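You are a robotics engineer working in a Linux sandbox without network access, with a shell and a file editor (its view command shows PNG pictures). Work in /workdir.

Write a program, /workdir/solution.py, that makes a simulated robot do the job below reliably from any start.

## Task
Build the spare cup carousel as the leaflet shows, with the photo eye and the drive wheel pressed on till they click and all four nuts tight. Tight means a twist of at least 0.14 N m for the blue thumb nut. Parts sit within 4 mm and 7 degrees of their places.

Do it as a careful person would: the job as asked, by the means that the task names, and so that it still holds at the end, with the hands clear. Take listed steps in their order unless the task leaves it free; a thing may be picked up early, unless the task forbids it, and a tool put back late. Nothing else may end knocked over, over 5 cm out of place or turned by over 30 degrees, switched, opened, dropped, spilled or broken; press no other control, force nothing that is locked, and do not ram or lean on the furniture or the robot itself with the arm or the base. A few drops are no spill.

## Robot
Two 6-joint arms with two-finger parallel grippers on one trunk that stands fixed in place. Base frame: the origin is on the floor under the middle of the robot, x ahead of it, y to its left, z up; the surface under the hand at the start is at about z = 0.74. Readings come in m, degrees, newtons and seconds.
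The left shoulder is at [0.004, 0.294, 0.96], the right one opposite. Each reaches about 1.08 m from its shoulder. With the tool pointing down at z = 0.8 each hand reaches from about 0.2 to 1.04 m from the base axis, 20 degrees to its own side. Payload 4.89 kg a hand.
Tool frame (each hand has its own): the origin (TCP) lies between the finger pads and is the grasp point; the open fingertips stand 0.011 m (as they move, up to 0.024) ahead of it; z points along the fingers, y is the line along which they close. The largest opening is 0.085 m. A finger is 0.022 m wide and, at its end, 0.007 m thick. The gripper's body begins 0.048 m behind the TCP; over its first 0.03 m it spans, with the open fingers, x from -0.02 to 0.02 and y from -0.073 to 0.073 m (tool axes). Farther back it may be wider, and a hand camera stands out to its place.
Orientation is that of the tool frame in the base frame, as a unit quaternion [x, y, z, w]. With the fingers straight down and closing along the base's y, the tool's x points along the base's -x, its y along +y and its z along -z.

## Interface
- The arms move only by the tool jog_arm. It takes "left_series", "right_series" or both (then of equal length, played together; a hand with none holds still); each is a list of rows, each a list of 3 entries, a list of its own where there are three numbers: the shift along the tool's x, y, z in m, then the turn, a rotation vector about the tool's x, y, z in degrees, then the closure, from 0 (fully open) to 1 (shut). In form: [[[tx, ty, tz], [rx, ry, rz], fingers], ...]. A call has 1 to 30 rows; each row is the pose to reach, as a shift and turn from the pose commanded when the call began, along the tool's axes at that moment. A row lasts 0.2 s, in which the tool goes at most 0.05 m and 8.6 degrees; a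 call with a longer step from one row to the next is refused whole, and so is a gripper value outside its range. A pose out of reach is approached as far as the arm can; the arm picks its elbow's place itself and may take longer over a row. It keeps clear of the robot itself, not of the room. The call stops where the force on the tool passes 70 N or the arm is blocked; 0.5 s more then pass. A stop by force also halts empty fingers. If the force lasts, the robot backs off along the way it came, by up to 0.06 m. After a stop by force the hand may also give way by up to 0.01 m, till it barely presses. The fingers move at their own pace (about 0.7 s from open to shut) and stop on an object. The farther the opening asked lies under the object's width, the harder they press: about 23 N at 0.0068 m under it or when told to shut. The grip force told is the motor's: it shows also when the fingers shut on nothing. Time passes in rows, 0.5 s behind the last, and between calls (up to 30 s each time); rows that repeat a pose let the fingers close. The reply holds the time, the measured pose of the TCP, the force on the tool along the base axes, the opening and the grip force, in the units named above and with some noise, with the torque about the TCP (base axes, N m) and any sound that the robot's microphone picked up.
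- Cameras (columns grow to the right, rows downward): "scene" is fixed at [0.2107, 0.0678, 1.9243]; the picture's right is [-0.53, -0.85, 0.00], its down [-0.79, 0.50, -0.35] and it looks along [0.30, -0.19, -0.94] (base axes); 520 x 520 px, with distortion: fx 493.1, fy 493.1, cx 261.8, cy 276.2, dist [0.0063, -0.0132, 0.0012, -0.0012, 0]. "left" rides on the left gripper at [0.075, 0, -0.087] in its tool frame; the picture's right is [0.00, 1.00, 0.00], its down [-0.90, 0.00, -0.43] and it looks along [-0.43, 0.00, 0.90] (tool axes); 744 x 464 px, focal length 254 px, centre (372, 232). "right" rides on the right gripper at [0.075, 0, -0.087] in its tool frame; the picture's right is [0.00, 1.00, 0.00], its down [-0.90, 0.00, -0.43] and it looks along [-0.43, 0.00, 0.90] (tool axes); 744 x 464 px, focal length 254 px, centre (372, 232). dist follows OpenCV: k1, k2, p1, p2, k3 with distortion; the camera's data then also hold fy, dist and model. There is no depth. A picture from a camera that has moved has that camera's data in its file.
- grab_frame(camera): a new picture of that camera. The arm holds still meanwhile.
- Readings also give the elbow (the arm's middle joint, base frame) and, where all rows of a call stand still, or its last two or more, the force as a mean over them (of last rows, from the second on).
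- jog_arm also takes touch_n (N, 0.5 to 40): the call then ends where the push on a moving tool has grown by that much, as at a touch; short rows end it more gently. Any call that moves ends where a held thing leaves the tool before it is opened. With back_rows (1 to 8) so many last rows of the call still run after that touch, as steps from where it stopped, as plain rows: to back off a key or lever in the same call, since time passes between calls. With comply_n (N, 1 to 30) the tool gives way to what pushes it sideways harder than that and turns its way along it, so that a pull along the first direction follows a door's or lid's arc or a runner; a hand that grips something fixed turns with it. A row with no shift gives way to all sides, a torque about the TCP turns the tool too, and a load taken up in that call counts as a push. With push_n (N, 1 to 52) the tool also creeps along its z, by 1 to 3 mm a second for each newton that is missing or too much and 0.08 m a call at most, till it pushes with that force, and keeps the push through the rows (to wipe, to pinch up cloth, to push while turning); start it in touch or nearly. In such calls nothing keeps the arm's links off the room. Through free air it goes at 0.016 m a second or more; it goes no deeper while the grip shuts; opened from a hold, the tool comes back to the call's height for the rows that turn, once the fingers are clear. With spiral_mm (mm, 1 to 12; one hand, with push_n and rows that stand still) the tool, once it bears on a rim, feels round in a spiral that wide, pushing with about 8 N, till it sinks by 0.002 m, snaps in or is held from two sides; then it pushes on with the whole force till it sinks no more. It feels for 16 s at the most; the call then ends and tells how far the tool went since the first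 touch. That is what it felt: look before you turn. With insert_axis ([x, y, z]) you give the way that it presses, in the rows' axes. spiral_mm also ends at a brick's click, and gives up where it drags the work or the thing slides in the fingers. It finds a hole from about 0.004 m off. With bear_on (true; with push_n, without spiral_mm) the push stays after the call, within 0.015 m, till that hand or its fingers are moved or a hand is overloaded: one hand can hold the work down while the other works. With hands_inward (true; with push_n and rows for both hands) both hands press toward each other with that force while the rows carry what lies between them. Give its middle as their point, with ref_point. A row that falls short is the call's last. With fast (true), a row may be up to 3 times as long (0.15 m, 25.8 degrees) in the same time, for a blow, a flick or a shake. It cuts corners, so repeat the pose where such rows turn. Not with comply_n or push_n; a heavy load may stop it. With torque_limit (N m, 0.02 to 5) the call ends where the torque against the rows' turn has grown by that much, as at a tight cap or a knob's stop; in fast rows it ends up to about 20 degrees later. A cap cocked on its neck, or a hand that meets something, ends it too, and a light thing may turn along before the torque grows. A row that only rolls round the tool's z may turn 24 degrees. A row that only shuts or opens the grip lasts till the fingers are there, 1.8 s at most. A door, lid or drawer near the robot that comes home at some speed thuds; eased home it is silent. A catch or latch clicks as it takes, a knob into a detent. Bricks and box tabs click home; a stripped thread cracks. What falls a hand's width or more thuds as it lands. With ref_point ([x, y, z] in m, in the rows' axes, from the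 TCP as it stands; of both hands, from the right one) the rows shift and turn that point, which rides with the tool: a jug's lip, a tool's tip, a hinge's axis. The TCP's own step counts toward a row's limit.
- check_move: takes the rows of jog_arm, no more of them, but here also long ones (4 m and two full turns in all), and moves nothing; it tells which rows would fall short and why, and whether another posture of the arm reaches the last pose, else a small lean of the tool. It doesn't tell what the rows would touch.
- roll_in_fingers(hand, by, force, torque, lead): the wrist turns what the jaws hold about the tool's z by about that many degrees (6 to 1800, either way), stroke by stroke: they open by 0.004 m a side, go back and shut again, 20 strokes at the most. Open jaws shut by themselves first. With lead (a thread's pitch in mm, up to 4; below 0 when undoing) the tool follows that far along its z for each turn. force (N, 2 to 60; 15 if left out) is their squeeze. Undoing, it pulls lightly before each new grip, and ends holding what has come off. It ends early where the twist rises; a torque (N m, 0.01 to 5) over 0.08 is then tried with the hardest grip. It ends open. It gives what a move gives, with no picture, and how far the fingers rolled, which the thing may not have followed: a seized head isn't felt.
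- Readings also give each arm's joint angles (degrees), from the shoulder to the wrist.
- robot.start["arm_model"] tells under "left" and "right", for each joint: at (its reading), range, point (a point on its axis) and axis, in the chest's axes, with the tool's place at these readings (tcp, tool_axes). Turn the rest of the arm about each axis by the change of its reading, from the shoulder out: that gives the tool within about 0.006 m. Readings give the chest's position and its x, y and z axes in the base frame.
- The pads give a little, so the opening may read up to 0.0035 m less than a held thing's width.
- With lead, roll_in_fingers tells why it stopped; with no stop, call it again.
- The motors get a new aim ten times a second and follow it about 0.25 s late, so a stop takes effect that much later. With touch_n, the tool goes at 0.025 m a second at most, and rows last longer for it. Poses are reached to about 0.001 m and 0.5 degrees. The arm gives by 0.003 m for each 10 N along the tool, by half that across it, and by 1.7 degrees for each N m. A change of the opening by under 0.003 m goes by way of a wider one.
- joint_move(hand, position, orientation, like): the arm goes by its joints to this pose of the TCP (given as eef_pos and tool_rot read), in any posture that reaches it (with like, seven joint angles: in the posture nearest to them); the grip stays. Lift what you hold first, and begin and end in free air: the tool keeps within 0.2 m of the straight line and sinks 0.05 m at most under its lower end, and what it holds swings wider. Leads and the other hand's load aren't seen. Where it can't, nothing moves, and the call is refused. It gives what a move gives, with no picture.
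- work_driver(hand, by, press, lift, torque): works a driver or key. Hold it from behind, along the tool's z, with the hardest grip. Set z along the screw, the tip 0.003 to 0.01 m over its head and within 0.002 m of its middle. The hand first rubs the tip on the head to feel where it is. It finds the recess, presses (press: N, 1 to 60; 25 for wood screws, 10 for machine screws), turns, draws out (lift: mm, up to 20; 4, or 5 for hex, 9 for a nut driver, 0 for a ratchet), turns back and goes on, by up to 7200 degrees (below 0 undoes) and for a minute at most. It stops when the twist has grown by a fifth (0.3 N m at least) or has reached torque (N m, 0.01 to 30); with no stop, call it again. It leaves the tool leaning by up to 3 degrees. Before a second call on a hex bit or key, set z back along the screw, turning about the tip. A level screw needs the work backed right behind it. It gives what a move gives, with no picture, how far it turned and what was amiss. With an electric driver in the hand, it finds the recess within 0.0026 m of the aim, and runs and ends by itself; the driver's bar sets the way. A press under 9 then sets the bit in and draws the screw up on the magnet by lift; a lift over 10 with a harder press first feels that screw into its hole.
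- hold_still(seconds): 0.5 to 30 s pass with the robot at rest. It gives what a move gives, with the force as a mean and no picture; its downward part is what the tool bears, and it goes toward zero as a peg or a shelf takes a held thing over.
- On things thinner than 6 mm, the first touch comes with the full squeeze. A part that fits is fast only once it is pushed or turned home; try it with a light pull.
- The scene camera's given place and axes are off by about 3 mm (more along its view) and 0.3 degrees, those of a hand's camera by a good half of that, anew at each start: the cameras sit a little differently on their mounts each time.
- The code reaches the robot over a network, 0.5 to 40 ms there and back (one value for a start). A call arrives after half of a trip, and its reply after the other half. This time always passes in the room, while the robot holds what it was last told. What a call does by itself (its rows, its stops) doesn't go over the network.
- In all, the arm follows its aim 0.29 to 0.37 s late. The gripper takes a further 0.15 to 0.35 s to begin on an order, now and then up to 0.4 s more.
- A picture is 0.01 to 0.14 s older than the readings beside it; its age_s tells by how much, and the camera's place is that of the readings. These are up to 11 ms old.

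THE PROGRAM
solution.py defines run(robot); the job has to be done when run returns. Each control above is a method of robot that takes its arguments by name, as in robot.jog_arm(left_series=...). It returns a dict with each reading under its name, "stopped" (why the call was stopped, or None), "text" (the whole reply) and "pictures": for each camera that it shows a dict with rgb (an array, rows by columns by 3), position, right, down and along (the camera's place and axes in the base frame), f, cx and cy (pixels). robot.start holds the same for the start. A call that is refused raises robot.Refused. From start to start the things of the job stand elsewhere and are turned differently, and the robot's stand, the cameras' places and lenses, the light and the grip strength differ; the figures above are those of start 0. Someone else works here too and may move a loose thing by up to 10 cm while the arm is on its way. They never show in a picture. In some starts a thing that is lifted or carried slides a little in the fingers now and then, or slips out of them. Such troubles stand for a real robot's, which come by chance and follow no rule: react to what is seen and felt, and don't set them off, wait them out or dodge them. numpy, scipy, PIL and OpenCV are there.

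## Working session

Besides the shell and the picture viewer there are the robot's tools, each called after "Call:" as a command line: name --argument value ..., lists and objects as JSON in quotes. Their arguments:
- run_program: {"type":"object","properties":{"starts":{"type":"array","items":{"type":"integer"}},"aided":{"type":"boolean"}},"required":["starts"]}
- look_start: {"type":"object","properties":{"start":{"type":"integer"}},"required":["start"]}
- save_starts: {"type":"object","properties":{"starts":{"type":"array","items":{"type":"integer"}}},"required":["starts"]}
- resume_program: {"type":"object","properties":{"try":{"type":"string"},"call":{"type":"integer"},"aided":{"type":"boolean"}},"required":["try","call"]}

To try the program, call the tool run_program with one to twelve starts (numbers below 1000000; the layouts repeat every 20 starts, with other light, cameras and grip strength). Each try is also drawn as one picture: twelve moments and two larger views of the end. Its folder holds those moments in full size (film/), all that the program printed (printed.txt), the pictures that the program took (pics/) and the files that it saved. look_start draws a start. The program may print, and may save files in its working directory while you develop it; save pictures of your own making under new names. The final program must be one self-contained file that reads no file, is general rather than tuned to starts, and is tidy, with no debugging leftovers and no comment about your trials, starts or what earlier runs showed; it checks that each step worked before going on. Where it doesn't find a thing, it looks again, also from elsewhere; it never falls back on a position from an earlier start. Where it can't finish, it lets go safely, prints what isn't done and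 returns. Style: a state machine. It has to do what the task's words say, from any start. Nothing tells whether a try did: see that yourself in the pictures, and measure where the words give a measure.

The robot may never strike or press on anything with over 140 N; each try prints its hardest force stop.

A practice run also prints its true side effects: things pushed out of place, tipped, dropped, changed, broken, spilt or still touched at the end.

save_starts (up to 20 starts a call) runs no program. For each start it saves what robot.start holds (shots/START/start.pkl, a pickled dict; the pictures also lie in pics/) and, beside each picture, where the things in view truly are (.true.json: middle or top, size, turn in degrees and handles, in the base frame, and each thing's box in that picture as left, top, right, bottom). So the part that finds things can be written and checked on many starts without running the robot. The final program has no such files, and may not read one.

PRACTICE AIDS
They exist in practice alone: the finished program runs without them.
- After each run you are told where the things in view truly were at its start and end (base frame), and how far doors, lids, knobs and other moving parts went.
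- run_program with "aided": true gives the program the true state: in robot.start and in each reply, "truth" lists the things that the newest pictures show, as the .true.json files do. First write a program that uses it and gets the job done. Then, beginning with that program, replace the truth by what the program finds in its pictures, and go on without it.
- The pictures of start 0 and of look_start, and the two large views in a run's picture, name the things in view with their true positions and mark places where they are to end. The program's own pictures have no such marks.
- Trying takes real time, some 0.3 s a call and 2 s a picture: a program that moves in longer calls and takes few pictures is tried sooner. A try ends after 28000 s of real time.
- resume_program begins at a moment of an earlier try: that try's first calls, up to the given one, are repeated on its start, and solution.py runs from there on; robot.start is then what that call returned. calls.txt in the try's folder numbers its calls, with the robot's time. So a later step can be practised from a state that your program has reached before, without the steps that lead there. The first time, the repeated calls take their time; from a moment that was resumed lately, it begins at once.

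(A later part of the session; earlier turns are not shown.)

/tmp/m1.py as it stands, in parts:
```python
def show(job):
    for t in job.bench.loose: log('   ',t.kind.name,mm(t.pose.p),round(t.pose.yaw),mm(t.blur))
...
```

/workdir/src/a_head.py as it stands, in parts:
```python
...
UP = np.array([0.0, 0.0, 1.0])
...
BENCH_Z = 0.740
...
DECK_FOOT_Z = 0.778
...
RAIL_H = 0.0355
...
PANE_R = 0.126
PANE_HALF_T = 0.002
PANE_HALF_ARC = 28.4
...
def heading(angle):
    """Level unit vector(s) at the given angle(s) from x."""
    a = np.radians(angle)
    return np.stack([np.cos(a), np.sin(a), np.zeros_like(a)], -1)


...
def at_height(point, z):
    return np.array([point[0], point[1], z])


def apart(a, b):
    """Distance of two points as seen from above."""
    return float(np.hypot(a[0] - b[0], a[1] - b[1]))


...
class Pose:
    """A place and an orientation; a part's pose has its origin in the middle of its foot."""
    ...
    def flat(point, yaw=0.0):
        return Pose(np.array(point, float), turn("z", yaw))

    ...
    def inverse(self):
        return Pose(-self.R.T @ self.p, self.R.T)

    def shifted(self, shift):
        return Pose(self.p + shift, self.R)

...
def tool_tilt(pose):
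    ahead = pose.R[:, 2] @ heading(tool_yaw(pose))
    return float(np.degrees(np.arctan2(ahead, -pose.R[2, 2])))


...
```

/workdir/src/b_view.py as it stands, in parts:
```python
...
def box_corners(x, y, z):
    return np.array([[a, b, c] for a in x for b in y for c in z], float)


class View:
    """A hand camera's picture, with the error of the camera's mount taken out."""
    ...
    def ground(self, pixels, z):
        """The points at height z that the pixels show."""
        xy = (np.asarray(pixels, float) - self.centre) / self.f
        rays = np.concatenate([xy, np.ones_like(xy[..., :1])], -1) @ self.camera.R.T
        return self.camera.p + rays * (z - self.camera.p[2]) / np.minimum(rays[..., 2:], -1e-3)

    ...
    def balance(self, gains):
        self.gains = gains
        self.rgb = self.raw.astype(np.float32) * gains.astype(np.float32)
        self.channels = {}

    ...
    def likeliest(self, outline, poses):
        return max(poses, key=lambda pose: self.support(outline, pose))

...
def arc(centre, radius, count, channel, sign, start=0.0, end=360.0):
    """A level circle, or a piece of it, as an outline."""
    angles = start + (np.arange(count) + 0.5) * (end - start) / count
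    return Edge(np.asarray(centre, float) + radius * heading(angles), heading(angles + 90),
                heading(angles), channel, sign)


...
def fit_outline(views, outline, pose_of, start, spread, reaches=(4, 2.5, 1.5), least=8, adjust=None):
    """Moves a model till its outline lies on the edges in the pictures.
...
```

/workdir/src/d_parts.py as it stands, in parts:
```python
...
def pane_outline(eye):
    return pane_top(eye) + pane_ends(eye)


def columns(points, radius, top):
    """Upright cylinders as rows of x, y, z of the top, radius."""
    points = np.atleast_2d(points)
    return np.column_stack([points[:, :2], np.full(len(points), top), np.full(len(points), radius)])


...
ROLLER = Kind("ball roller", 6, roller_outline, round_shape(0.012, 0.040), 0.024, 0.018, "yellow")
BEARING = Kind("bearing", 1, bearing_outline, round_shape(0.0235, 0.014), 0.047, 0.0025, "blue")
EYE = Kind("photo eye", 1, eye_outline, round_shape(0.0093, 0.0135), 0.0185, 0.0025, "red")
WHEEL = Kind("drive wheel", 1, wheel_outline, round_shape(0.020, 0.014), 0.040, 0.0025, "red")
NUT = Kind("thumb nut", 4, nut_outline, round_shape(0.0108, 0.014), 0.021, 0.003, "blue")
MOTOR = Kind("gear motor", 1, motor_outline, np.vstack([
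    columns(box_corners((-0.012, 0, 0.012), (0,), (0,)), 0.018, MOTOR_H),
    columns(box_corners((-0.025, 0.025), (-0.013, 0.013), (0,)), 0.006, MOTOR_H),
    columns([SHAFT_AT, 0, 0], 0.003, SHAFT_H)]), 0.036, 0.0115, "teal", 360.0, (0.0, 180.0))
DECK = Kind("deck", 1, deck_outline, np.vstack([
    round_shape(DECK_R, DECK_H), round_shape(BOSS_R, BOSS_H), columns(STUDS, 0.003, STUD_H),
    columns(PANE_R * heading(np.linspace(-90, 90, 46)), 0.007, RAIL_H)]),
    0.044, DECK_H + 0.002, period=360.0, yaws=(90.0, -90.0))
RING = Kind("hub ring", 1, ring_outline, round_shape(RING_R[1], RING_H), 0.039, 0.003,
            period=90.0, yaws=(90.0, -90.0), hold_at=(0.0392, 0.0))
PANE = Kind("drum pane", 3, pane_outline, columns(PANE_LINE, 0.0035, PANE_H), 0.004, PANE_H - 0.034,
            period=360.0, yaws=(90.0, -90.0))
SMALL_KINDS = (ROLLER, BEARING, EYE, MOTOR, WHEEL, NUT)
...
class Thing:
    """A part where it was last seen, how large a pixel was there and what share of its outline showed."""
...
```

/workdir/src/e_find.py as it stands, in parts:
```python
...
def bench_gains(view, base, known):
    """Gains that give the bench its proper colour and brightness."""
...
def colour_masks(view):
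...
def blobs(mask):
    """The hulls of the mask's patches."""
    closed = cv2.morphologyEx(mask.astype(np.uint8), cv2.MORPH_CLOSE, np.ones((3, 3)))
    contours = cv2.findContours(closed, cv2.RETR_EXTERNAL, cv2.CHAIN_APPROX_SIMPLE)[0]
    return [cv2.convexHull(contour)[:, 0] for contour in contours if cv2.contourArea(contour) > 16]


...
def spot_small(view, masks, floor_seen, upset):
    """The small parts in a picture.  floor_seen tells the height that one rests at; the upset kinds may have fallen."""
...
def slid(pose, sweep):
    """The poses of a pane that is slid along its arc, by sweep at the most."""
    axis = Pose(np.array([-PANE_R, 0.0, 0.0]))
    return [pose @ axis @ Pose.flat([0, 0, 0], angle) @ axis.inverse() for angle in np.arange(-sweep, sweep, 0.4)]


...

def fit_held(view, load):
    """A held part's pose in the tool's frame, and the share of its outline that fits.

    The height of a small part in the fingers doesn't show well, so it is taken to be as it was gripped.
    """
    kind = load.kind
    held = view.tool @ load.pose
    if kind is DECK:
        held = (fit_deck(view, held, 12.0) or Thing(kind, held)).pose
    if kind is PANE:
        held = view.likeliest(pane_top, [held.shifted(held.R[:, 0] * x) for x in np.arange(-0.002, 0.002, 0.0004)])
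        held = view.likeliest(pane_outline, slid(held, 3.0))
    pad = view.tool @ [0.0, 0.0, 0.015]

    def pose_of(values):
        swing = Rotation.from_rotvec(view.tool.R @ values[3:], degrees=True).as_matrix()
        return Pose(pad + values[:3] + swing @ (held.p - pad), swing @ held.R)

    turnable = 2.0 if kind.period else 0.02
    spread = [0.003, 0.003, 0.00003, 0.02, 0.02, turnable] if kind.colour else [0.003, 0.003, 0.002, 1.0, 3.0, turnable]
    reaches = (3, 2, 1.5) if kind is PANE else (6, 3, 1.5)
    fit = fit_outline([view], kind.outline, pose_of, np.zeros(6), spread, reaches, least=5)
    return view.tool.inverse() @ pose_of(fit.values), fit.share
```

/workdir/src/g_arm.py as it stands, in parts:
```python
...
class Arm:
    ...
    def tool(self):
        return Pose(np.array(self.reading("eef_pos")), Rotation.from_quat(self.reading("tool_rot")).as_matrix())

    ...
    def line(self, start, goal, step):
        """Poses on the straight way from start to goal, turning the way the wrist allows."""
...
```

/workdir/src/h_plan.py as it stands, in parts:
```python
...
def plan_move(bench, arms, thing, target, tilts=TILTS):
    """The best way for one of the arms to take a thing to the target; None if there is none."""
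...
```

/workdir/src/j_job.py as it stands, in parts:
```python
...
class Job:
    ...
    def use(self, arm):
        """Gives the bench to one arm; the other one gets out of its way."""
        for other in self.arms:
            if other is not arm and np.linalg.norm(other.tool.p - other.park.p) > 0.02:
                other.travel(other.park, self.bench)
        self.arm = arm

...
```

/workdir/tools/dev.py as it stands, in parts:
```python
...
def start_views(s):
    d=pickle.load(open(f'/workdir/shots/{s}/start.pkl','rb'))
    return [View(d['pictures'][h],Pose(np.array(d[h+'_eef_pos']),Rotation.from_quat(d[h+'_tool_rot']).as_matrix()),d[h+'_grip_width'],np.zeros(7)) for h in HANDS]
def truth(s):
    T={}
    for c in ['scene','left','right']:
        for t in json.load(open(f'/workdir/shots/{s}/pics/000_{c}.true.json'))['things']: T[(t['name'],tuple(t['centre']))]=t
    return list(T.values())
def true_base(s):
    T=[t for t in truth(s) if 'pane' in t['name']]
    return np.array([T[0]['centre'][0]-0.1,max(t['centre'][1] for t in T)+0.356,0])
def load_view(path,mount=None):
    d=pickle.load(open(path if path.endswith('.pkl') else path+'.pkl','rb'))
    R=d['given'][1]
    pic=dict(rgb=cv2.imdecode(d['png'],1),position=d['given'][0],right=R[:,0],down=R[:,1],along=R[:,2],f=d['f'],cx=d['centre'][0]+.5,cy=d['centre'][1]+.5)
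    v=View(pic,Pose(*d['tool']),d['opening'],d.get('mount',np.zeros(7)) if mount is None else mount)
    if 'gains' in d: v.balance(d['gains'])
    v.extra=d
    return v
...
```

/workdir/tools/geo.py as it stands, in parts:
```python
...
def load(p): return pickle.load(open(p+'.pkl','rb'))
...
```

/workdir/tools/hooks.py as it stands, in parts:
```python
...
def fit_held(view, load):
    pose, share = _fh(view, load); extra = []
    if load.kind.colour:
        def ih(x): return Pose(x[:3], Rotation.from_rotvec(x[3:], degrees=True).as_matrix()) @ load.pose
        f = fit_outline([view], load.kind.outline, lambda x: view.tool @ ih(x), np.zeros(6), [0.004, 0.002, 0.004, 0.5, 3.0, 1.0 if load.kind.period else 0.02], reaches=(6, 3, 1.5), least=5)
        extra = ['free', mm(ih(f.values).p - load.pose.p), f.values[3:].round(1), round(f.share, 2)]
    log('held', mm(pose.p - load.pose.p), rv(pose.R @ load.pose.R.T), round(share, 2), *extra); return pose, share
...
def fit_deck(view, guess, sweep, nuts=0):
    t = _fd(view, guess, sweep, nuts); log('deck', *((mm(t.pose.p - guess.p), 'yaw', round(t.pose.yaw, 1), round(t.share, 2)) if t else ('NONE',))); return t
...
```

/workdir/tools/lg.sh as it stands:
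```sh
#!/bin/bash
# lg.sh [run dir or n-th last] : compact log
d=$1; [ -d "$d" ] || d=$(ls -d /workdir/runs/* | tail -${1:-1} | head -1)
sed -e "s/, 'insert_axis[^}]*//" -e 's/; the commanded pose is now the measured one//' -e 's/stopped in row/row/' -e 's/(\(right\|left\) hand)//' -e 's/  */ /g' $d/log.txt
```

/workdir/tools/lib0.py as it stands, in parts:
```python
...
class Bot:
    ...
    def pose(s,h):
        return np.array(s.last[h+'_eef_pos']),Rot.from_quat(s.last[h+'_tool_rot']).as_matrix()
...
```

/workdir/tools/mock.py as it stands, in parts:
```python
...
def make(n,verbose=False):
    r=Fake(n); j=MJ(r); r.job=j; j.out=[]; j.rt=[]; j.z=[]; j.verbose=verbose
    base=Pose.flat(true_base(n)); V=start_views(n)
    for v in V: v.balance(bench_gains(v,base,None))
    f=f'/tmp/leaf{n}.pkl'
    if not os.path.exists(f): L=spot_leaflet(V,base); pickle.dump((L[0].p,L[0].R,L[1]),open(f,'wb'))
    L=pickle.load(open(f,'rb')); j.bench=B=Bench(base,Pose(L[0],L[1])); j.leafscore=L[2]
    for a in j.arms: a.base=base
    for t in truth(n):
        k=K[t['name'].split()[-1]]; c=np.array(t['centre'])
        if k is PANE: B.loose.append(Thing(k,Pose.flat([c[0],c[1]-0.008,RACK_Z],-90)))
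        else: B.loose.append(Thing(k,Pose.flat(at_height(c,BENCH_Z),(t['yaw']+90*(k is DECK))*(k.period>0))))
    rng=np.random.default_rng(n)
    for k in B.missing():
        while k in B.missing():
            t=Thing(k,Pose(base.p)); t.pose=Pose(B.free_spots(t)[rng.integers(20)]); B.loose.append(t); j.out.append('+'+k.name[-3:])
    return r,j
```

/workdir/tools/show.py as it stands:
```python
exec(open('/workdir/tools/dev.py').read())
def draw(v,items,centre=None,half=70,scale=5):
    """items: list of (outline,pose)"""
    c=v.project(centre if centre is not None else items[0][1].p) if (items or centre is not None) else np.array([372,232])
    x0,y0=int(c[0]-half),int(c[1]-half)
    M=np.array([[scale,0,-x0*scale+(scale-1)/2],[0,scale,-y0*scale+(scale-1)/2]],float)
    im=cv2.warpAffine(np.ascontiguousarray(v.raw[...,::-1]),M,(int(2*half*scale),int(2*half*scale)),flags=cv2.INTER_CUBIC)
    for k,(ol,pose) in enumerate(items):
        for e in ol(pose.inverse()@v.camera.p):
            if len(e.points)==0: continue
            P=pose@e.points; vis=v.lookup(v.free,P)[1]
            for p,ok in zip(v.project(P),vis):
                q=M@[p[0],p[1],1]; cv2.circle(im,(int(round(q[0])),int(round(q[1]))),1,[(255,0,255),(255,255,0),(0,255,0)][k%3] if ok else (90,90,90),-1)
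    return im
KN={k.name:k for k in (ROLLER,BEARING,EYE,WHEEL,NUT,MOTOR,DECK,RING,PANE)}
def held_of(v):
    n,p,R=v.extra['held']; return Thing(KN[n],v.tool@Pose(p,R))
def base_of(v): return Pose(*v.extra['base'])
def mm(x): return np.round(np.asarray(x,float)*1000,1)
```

View /workdir/view/a.png

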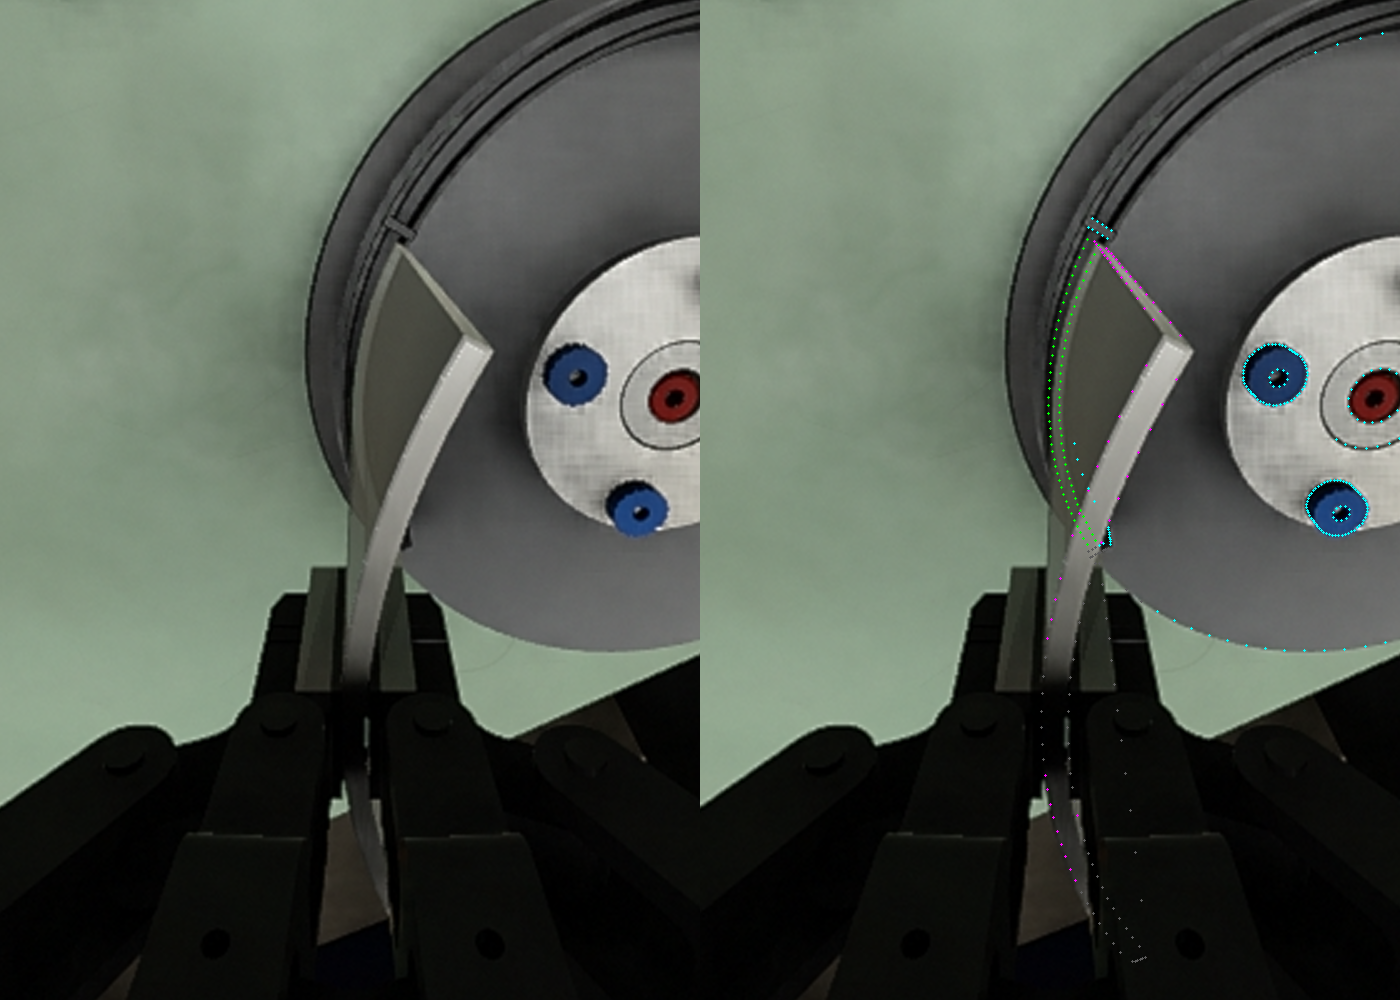

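```bash
cd /workdir && cat > /tmp/v3.py <<'EOF'
exec(open('/workdir/tools/show.py').read())
rows=[]
for path,yaw in (('013_start8/v346',-1.7),):
    v=load_view('/workdir/runs/'+path); base=base_of(v); v.balance(bench_gains(v,base,v.gains))
    n,p,R=v.extra['held']; pose,sh=fit_held(v,Thing(PANE,Pose(p,R))); H=v.tool@pose
    d=fit_deck(v,Pose.flat(base.p+UP*DECK_FOOT_Z,yaw),10,4)
    def foot(eye): return [arc([-PANE_R,0,0],PANE_R+s*PANE_HALF_T,40,'grey',0,-PANE_HALF_ARC,PANE_HALF_ARC) for s in(-1,1)]
    def slot(eye): return [arc([0,0,RAIL_H],r,90,'grey',0,0,90) for r in (.1213,.1233,.1295,.1328)]
    v.raw=np.clip((v.raw/255.)**0.6*255,0,255).astype(np.uint8)
    for ang in (36,80):
        c=d.pose@(0.126*heading(ang)+UP*0.036)
        rows.append(np.hstack([draw(v,[],c,half=26,scale=10),draw(v,[(pane_outline,H),(slot,d.pose),(foot,H)],c,half=26,scale=10)]))
cv2.imwrite('/workdir/view/a.png',np.vstack(rows))
EOF
python3 /tmp/v3.py
```

```text
(no output)
```

View /workdir/view/a.png

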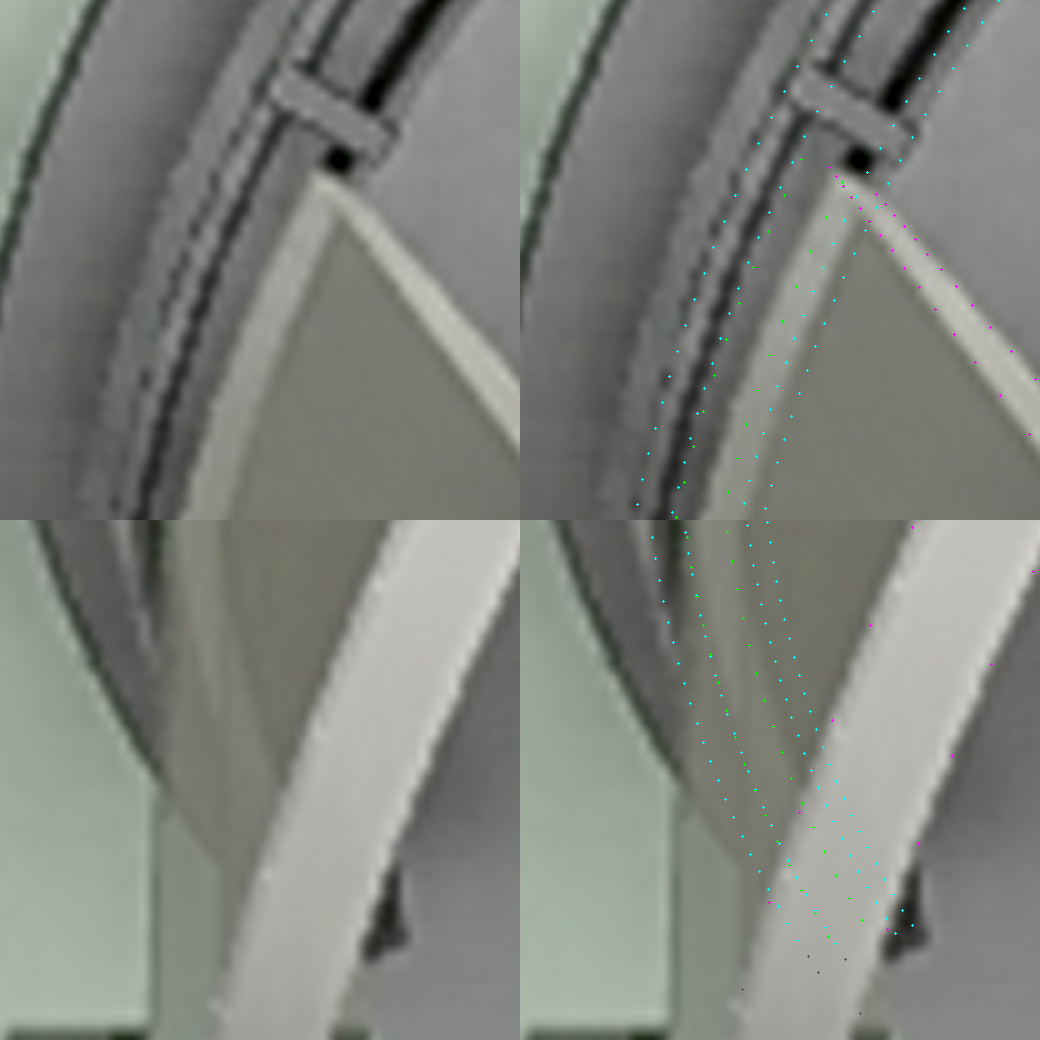

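```bash
cd /workdir && for s in 1 7 8 2; do tools/lg.sh runs/013_start$s | awk '/^deck/{last=$0} /-- turn_deck/{printf "%s -> ", last; w=1} /push_n.: 6/&&w{f=$0} /^deck/&&w{print $0, substr(f,index(f,"p[")); w=0}' | cut -c1-170; done; python3 - <<'EOF'
def sub(path, old, new, count=1):
    s=open(path).read(); assert old in s, (path, old[:60]); open(path,'w').write(s.replace(old,new,count))
sub('/workdir/src/d_parts.py','''def columns(points''','''def pane_foot(eye):
    """The foot shows through the pane as a pale band, on the side toward the eye."""
    ends = np.sign(eye[1]) * np.array([-3.0, PANE_HALF_ARC - 1])
    return [arc([-PANE_R, 0, 0], PANE_R + side * PANE_HALF_T, 30, "grey", side, *ends) for side in (-1, 1)]


def whole_pane(eye):
    return pane_outline(eye) + pane_foot(eye)


def columns(points''')
s=open('/workdir/src/e_find.py').read(); i=s.index('def fit_held')
s=s[:i]+'''def fit_held(view, load):
    """A held part's pose in the tool's frame, and the share of its outline that fits.

    The height of a small part in the fingers doesn't show well, so it is taken to be as it was gripped.
    """
    kind, held, pad = load.kind, view.tool @ load.pose, view.tool @ [0.0, 0.0, 0.015]
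    outline, reaches = kind.outline, (6, 3, 1.5)

    def pose_of(values):
        swing = Rotation.from_rotvec(view.tool.R @ values[3:], degrees=True).as_matrix()
        return Pose(pad + values[:3] + swing @ (held.p - pad), swing @ held.R)

    if kind is DECK:
        held = (fit_deck(view, held, 12.0) or Thing(kind, held)).pose
    if kind is PANE:
        outline, reaches = whole_pane, (2.5, 2, 1.5)
        held = view.likeliest(pane_top, [held.shifted(held.R[:, 0] * x) for x in np.arange(-0.002, 0.002, 0.0004)])
        held = view.likeliest(pane_outline, slid(held, 3.0))
        swings = box_corners(np.arange(-2.0, 2.1, 0.25), np.arange(-3.0, 3.1, 0.5), (0.0,))
        held = view.likeliest(outline, [pose_of(np.array([0, 0, 0, *swing])) for swing in swings])
    turnable = 2.0 if kind.period else 0.02
    spread = [0.003, 0.003, 0.00003, 0.02, 0.02, turnable] if kind.colour else [0.003, 0.003, 0.002, 2.0, 3.0, turnable]
    fit = fit_outline([view], outline, pose_of, np.zeros(6), spread, reaches, least=5)
    return view.tool.inverse() @ pose_of(fit.values), fit.share
'''
open('/workdir/src/e_find.py','w').write(s)
EOF
cat > /tmp/v4.py <<'EOF'
exec(open('/workdir/tools/show.py').read())
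ims=[]
for run in ('013_start1','013_start7','013_start8'):
    first=None
    for f in sorted(glob.glob(f'/workdir/runs/{run}/v*.pkl')):
        d=pickle.load(open(f,'rb'))
        if not d['held'] or d['held'][0]!='drum pane': first=None; continue
        v=load_view(f); base=base_of(v); v.balance(bench_gains(v,base,v.gains))
        if first is None: first=Pose(*d['held'][1:])
        t0=time.time(); pose,sh=fit_held(v,Thing(PANE,first))
        print(run[-1],f[-7:-4],mm(pose.p-first.p),Rotation.from_matrix(pose.R@first.R.T).as_rotvec(degrees=True).round(1),round(sh,2),'used',mm(d['held'][1]-first.p),f'{time.time()-t0:.1f}s')
        H=v.tool@pose
        if f[-7:-4] in ('346','340') and run[-1]=='8': ims.append(draw(v,[(whole_pane,H)],H@[-0.005,-0.04,0],half=40,scale=7))
cv2.imwrite('/workdir/view/a.png',np.hstack(ims))
EOF
python3 /tmp/v4.py
```

```text
deck [-0.4 0.4 0. ] yaw -3.9 0.76 -> deck [ 1.1 -1.7 0. ] yaw -1.6 0.78 p[504.9 75.3 818.7] F[0.7 1.6 6.9] T[ 0.03 -0.06 0.02] w0.0 g30 
deck [-0.3 0.2 0. ] yaw -5.0 0.66 -> deck [ 1. -1.8 0. ] yaw -1.9 0.85 p[504.5 74.8 818.6] F[1.2 1.7 3.5] T[ 0.07 0. -0.04] w0.1 g30 
deck [ 0.1 -1.4 0. ] yaw -3.5 0.71 -> deck [ 0.5 -0. 0. ] yaw -0.7 0.89 p[504.1 -27.7 818.8] F[1.4 3.1 6.4] T[ 0.1 0.03 -0.01] w0.2 g34 
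deck [0.1 0.7 0. ] yaw -5.3 0.82 -> deck [-0.9 -1.8 0. ] yaw -1.1 0.82 p[505.7 -25.2 818.8] F[0. 1.6 6.4] T[0.05 0.01 0.01] w0.0 g29 
deck [0.7 0. 0. ] yaw -3.3 0.77 -> deck [-0.1 -0.4 0. ] yaw -1.5 0.87 p[505.8 -26.6 818.9] F[-1.1 2.8 6.9] T[ 0.04 0.03 -0.04] w0.0 g29 
deck [-1.5 0.4 0. ] yaw -4.7 0.75 -> deck [ 0.1 -0.8 0. ] yaw -1.8 0.87 p[504.4 -25.1 818.7] F[-0.3 2.7 6.5] T[ 0.03 0.04 -0.02] w0.1 g29 
deck [1.4 0.5 0. ] yaw -4.6 0.63 -> deck [ 0.4 -1. 0. ] yaw -1.2 0.65 p[606.2 124.6 818.7] F[-1.5 3.5 7.4] T[ 0.08 -0.01 0.05] w0.0 g19 
deck [-0.6 0.1 0. ] yaw -3.3 0.79 -> deck [ 0.3 -1.7 0. ] yaw -2.1 0.85 p[605.9 126.5 818.7] F[-0.1 1.1 6.5] T[ 0. 0.06 -0.04] w0.0 g19 
1 308 [ 1.5 -0.5 -1.1] [ 0.1 -0.2  0.1] 0.78 used [0. 0. 0.] 0.2s
1 314 [ 1.4  0.  -0.2] [ 0.  -0.2  0.2] 0.74 used [ 1.1 -0.1 -1.1] 0.2s
1 319 [0.6 0.  0.3] [-0.  -0.3  0.4] 0.8 used [ 1.7 -0.3 -0.7] 0.2s
1 325 [ 0.6 -0.4  0.2] [-0.  -0.4  0.4] 0.76 used [ 1.4 -0.4 -0.7] 0.2s
1 330 [ 0.4 -0.  -0.2] [-0.1 -0.6  0.3] 0.89 used [ 0.8 -0.3 -0.8] 0.2s
1 336 [ 0.8 -0.3 -0.5] [-0.1 -0.4  0.2] 0.77 used [ 0.8 -0.1 -1. ] 0.2s
1 351 [ 1.9 -1.7  1.3] [0.3 0.3 0.2] 0.87 used [0. 0. 0.] 0.2s
1 368 [-0.3 -1.2  0.6] [ 0.2 -0.2 -0.8] 0.82 used [0. 0. 0.] 0.2s
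7 311 [0.9 0.5 0.1] [ 0.1  0.1 -0.2] 0.91 used [0. 0. 0.] 0.2s
7 316 [0.7 0.2 0.1] [ 0.3 -0.1 -0.3] 0.92 used [ 2.  -0.2 -0.7] 0.2s
7 322 [1.1 0.6 0.1] [ 0.   0.1 -0.2] 0.91 used [ 2.9 -1.4 -1. ] 0.2s
7 328 [ 0.9  0.7 -0.2] [ 0.1  0.  -0.3] 0.93 used [ 4.  -1.9 -0.9] 0.2s
7 333 [1.1 0.7 0. ] [ 0.1  0.1 -0.3] 0.9 used [ 3.3 -1.2 -1.6] 0.2s
7 338 [ 1.1  0.5 -0.2] [ 0.1  0.1 -0.4] 0.94 used [ 3.2 -0.7 -1.4] 0.2s
7 344 [ 1.3  1.  -0.5] [-0.   0.2 -0.2] 0.9 used [ 3.  -0.7 -1.9] 0.2s
7 349 [ 1.3  0.9 -0.4] [-0.   0.2 -0.3] 0.9 used [ 4.1 -1.2 -2. ] 0.2s
7 354 [ 1.7  0.5 -1. ] [ 0.1  0.3 -0.5] 0.9 used [ 5.4 -2.7 -1.6] 0.2s
7 359 [1.9 0.7 0.2] [ 0.   0.5 -0.3] 0.92 used [ 4.2 -1.6 -1.6] 0.2s
8 340 [-1.4 -0.2 -0.7] [-0.1  0.1 -1.1] 0.87 used [0. 0. 0.] 0.2s
8 346 [-1.7  0.2  0.1] [-0.4  0.1 -0.6] 0.93 used [-0.9 -0.5 -0.9] 0.2s
8 351 [-1.5  0.1  0.6] [-0.4  0.2 -0.6] 0.93 used [ 0.5 -1.2 -1.3] 0.2s
8 356 [-1.1 -0.1  0.3] [-0.2  0.3 -0.7] 0.92 used [ 0.4 -1.  -1.5] 0.2s
8 362 [-1.4  0.   0.7] [-0.3  0.2 -0.6] 0.91 used [ 1.  -1.4 -1.4] 0.2s
8 367 [-1.2 -0.2  0. ] [-0.3  0.3 -0.6] 0.93 used [-0.1 -0.6 -0.7] 0.2s
8 372 [-1.1  0.3  0. ] [-0.4  0.4 -0.7] 0.91 used [ 0.7 -1.3 -1.3] 0.2s
8 377 [-1.3 -0.   0.3] [-0.3  0.3 -0.8] 0.91 used [ 0.3 -0.4 -1.2] 0.2s
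8 383 [-1.   0.3  0.3] [-0.4  0.4 -0.7] 0.92 used [-0.2 -0.4 -1.3] 0.2s
8 389 [-1.3  0.1  0.2] [-0.4  0.4 -0.6] 0.93 used [ 0.8 -0.8 -1.3] 0.2s
```

```bash
cd /workdir && cat >> tools/mock.py <<'EOF'
def scene_nuts(n):
    f=f'/tmp/nuts{n}.pkl'
    if os.path.exists(f): return pickle.load(open(f,'rb'))
    d=pickle.load(open(f'/workdir/shots/{n}/start.pkl','rb')); base=Pose.flat(true_base(n)); out=[]
    V=start_views(n); v=View(d['pictures']['scene'],V[0].tool,0.085,np.zeros(7)); v.free[:]=True; v.centre=v.centre
    known=[np.array(t['centre']) for t in truth(n)]
    out=[at_height(t['centre'],BENCH_Z) for t in truth(n) if 'nut' in t['name']]
    for w in V+[v]:
        w.balance(bench_gains(w,base,None))
        if w is v: P=[w.ground((h.min(0)+h.max(0))/2,0.75) for h in blobs(colour_masks(w)['blue']) if cv2.contourArea(h)<90]
        else: P=[t.pose.p for t in spot_small(w,colour_masks(w),lambda *a:BENCH_Z,()) if t.kind is NUT]
        for p in P:
            l=p-base.p
            if -0.2<l[0]<0.42 and abs(l[1])<0.6 and not (l[0]>0.24 and abs(l[1])<0.25) and all(apart(p,q)>0.025 for q in known+out): out.append(at_height(p,BENCH_Z))
    pickle.dump(out,open(f,'wb')); return out
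EOF
python3 - <<'EOF'
s=open('/workdir/tools/mock.py').read()
s=s.replace("    rng=np.random.default_rng(n)\n","    rng=np.random.default_rng(n)\n    B.loose=[t for t in B.loose if t.kind is not NUT]+[Thing(NUT,Pose(p)) for p in scene_nuts(n)[:4]]\n")
open('/workdir/tools/mock.py','w').write(s)
EOF
cat > /tmp/t8.py <<'EOF'
exec(open('/workdir/tools/mock.py').read())
import matplotlib; matplotlib.use('Agg')
EOF
cat > /tmp/t8.py <<'EOF'
exec(open('/workdir/tools/mock.py').read())
im=np.full((900,1500,3),255,np.uint8)
def px(p): return (int(750-p[1]*1100),int(600-p[0]*1100))
cv2.rectangle(im,px((-.21,.6)),px((.45,-.6)),(0,0,0)); cv2.circle(im,px((0,0)),165,(0,0,0))
C={ROLLER:(0,200,230),NUT:(255,0,0),MOTOR:(0,130,0),BEARING:(200,200,0),EYE:(0,0,255),WHEEL:(0,120,255),RING:(150,150,150),DECK:(200,200,200),PANE:(0,0,0)}
for n in range(20):
    r,j=make(n); B=j.bench; L=B.base.inverse()
    print(n,mm(B.base.p[:2]),len(scene_nuts(n)),end=' | ')
    cv2.line(im,px(L@(B.leaflet@[0,-.212,0])),px(L@(B.leaflet@[0,.212,0])),(180,180,180))
    for t in B.loose:
        for c in (t.columns() if t.kind in (PANE,MOTOR) else [[*t.pose.p,t.kind.radius]]): cv2.circle(im,px(L@np.array(c[:3])),int(c[3]*1100),C[t.kind],1)
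        if t.kind in SMALL_KINDS:
            m=plan_move(B,j.arms,t,t.pose) 
            if m is None or abs(tool_tilt(m.grip))>1: cv2.putText(im,f'{n}:'+(f'{tool_tilt(m.grip):.0f}' if m else 'X'),px(L@t.pose.p),0,0.5,(0,0,0) if m else (0,0,255),1+(m is None))
cv2.imwrite('/workdir/view/a.png',im[60:880])
EOF
python3 /tmp/t8.py
```

```text
0 [645. -26.] 5 | 1 [595.  74.] 4 | 2 [695. 124.] 4 | 3 [595.  24.] 4 | 4 [595.  74.] 4 | 5 [645. 124.] 3 | 6 [595. -26.] 4 | 7 [595. -26.] 4 | 8 [595. -26.] 4 | 9 [595.  24.] 3 | 10 [695.  24.] 4 | 11 [545. 174.] 4 | 12 [695.  24.] 4 | 13 [595.  24.] 4 | 14 [695.  24.] 4 | 15 [545.  24.] 3 | 16 [645. -26.] 4 | 17 [545. -26.] 4 | 18 [695. 174.] 4 | 19 [745. 174.] 4 | 
```

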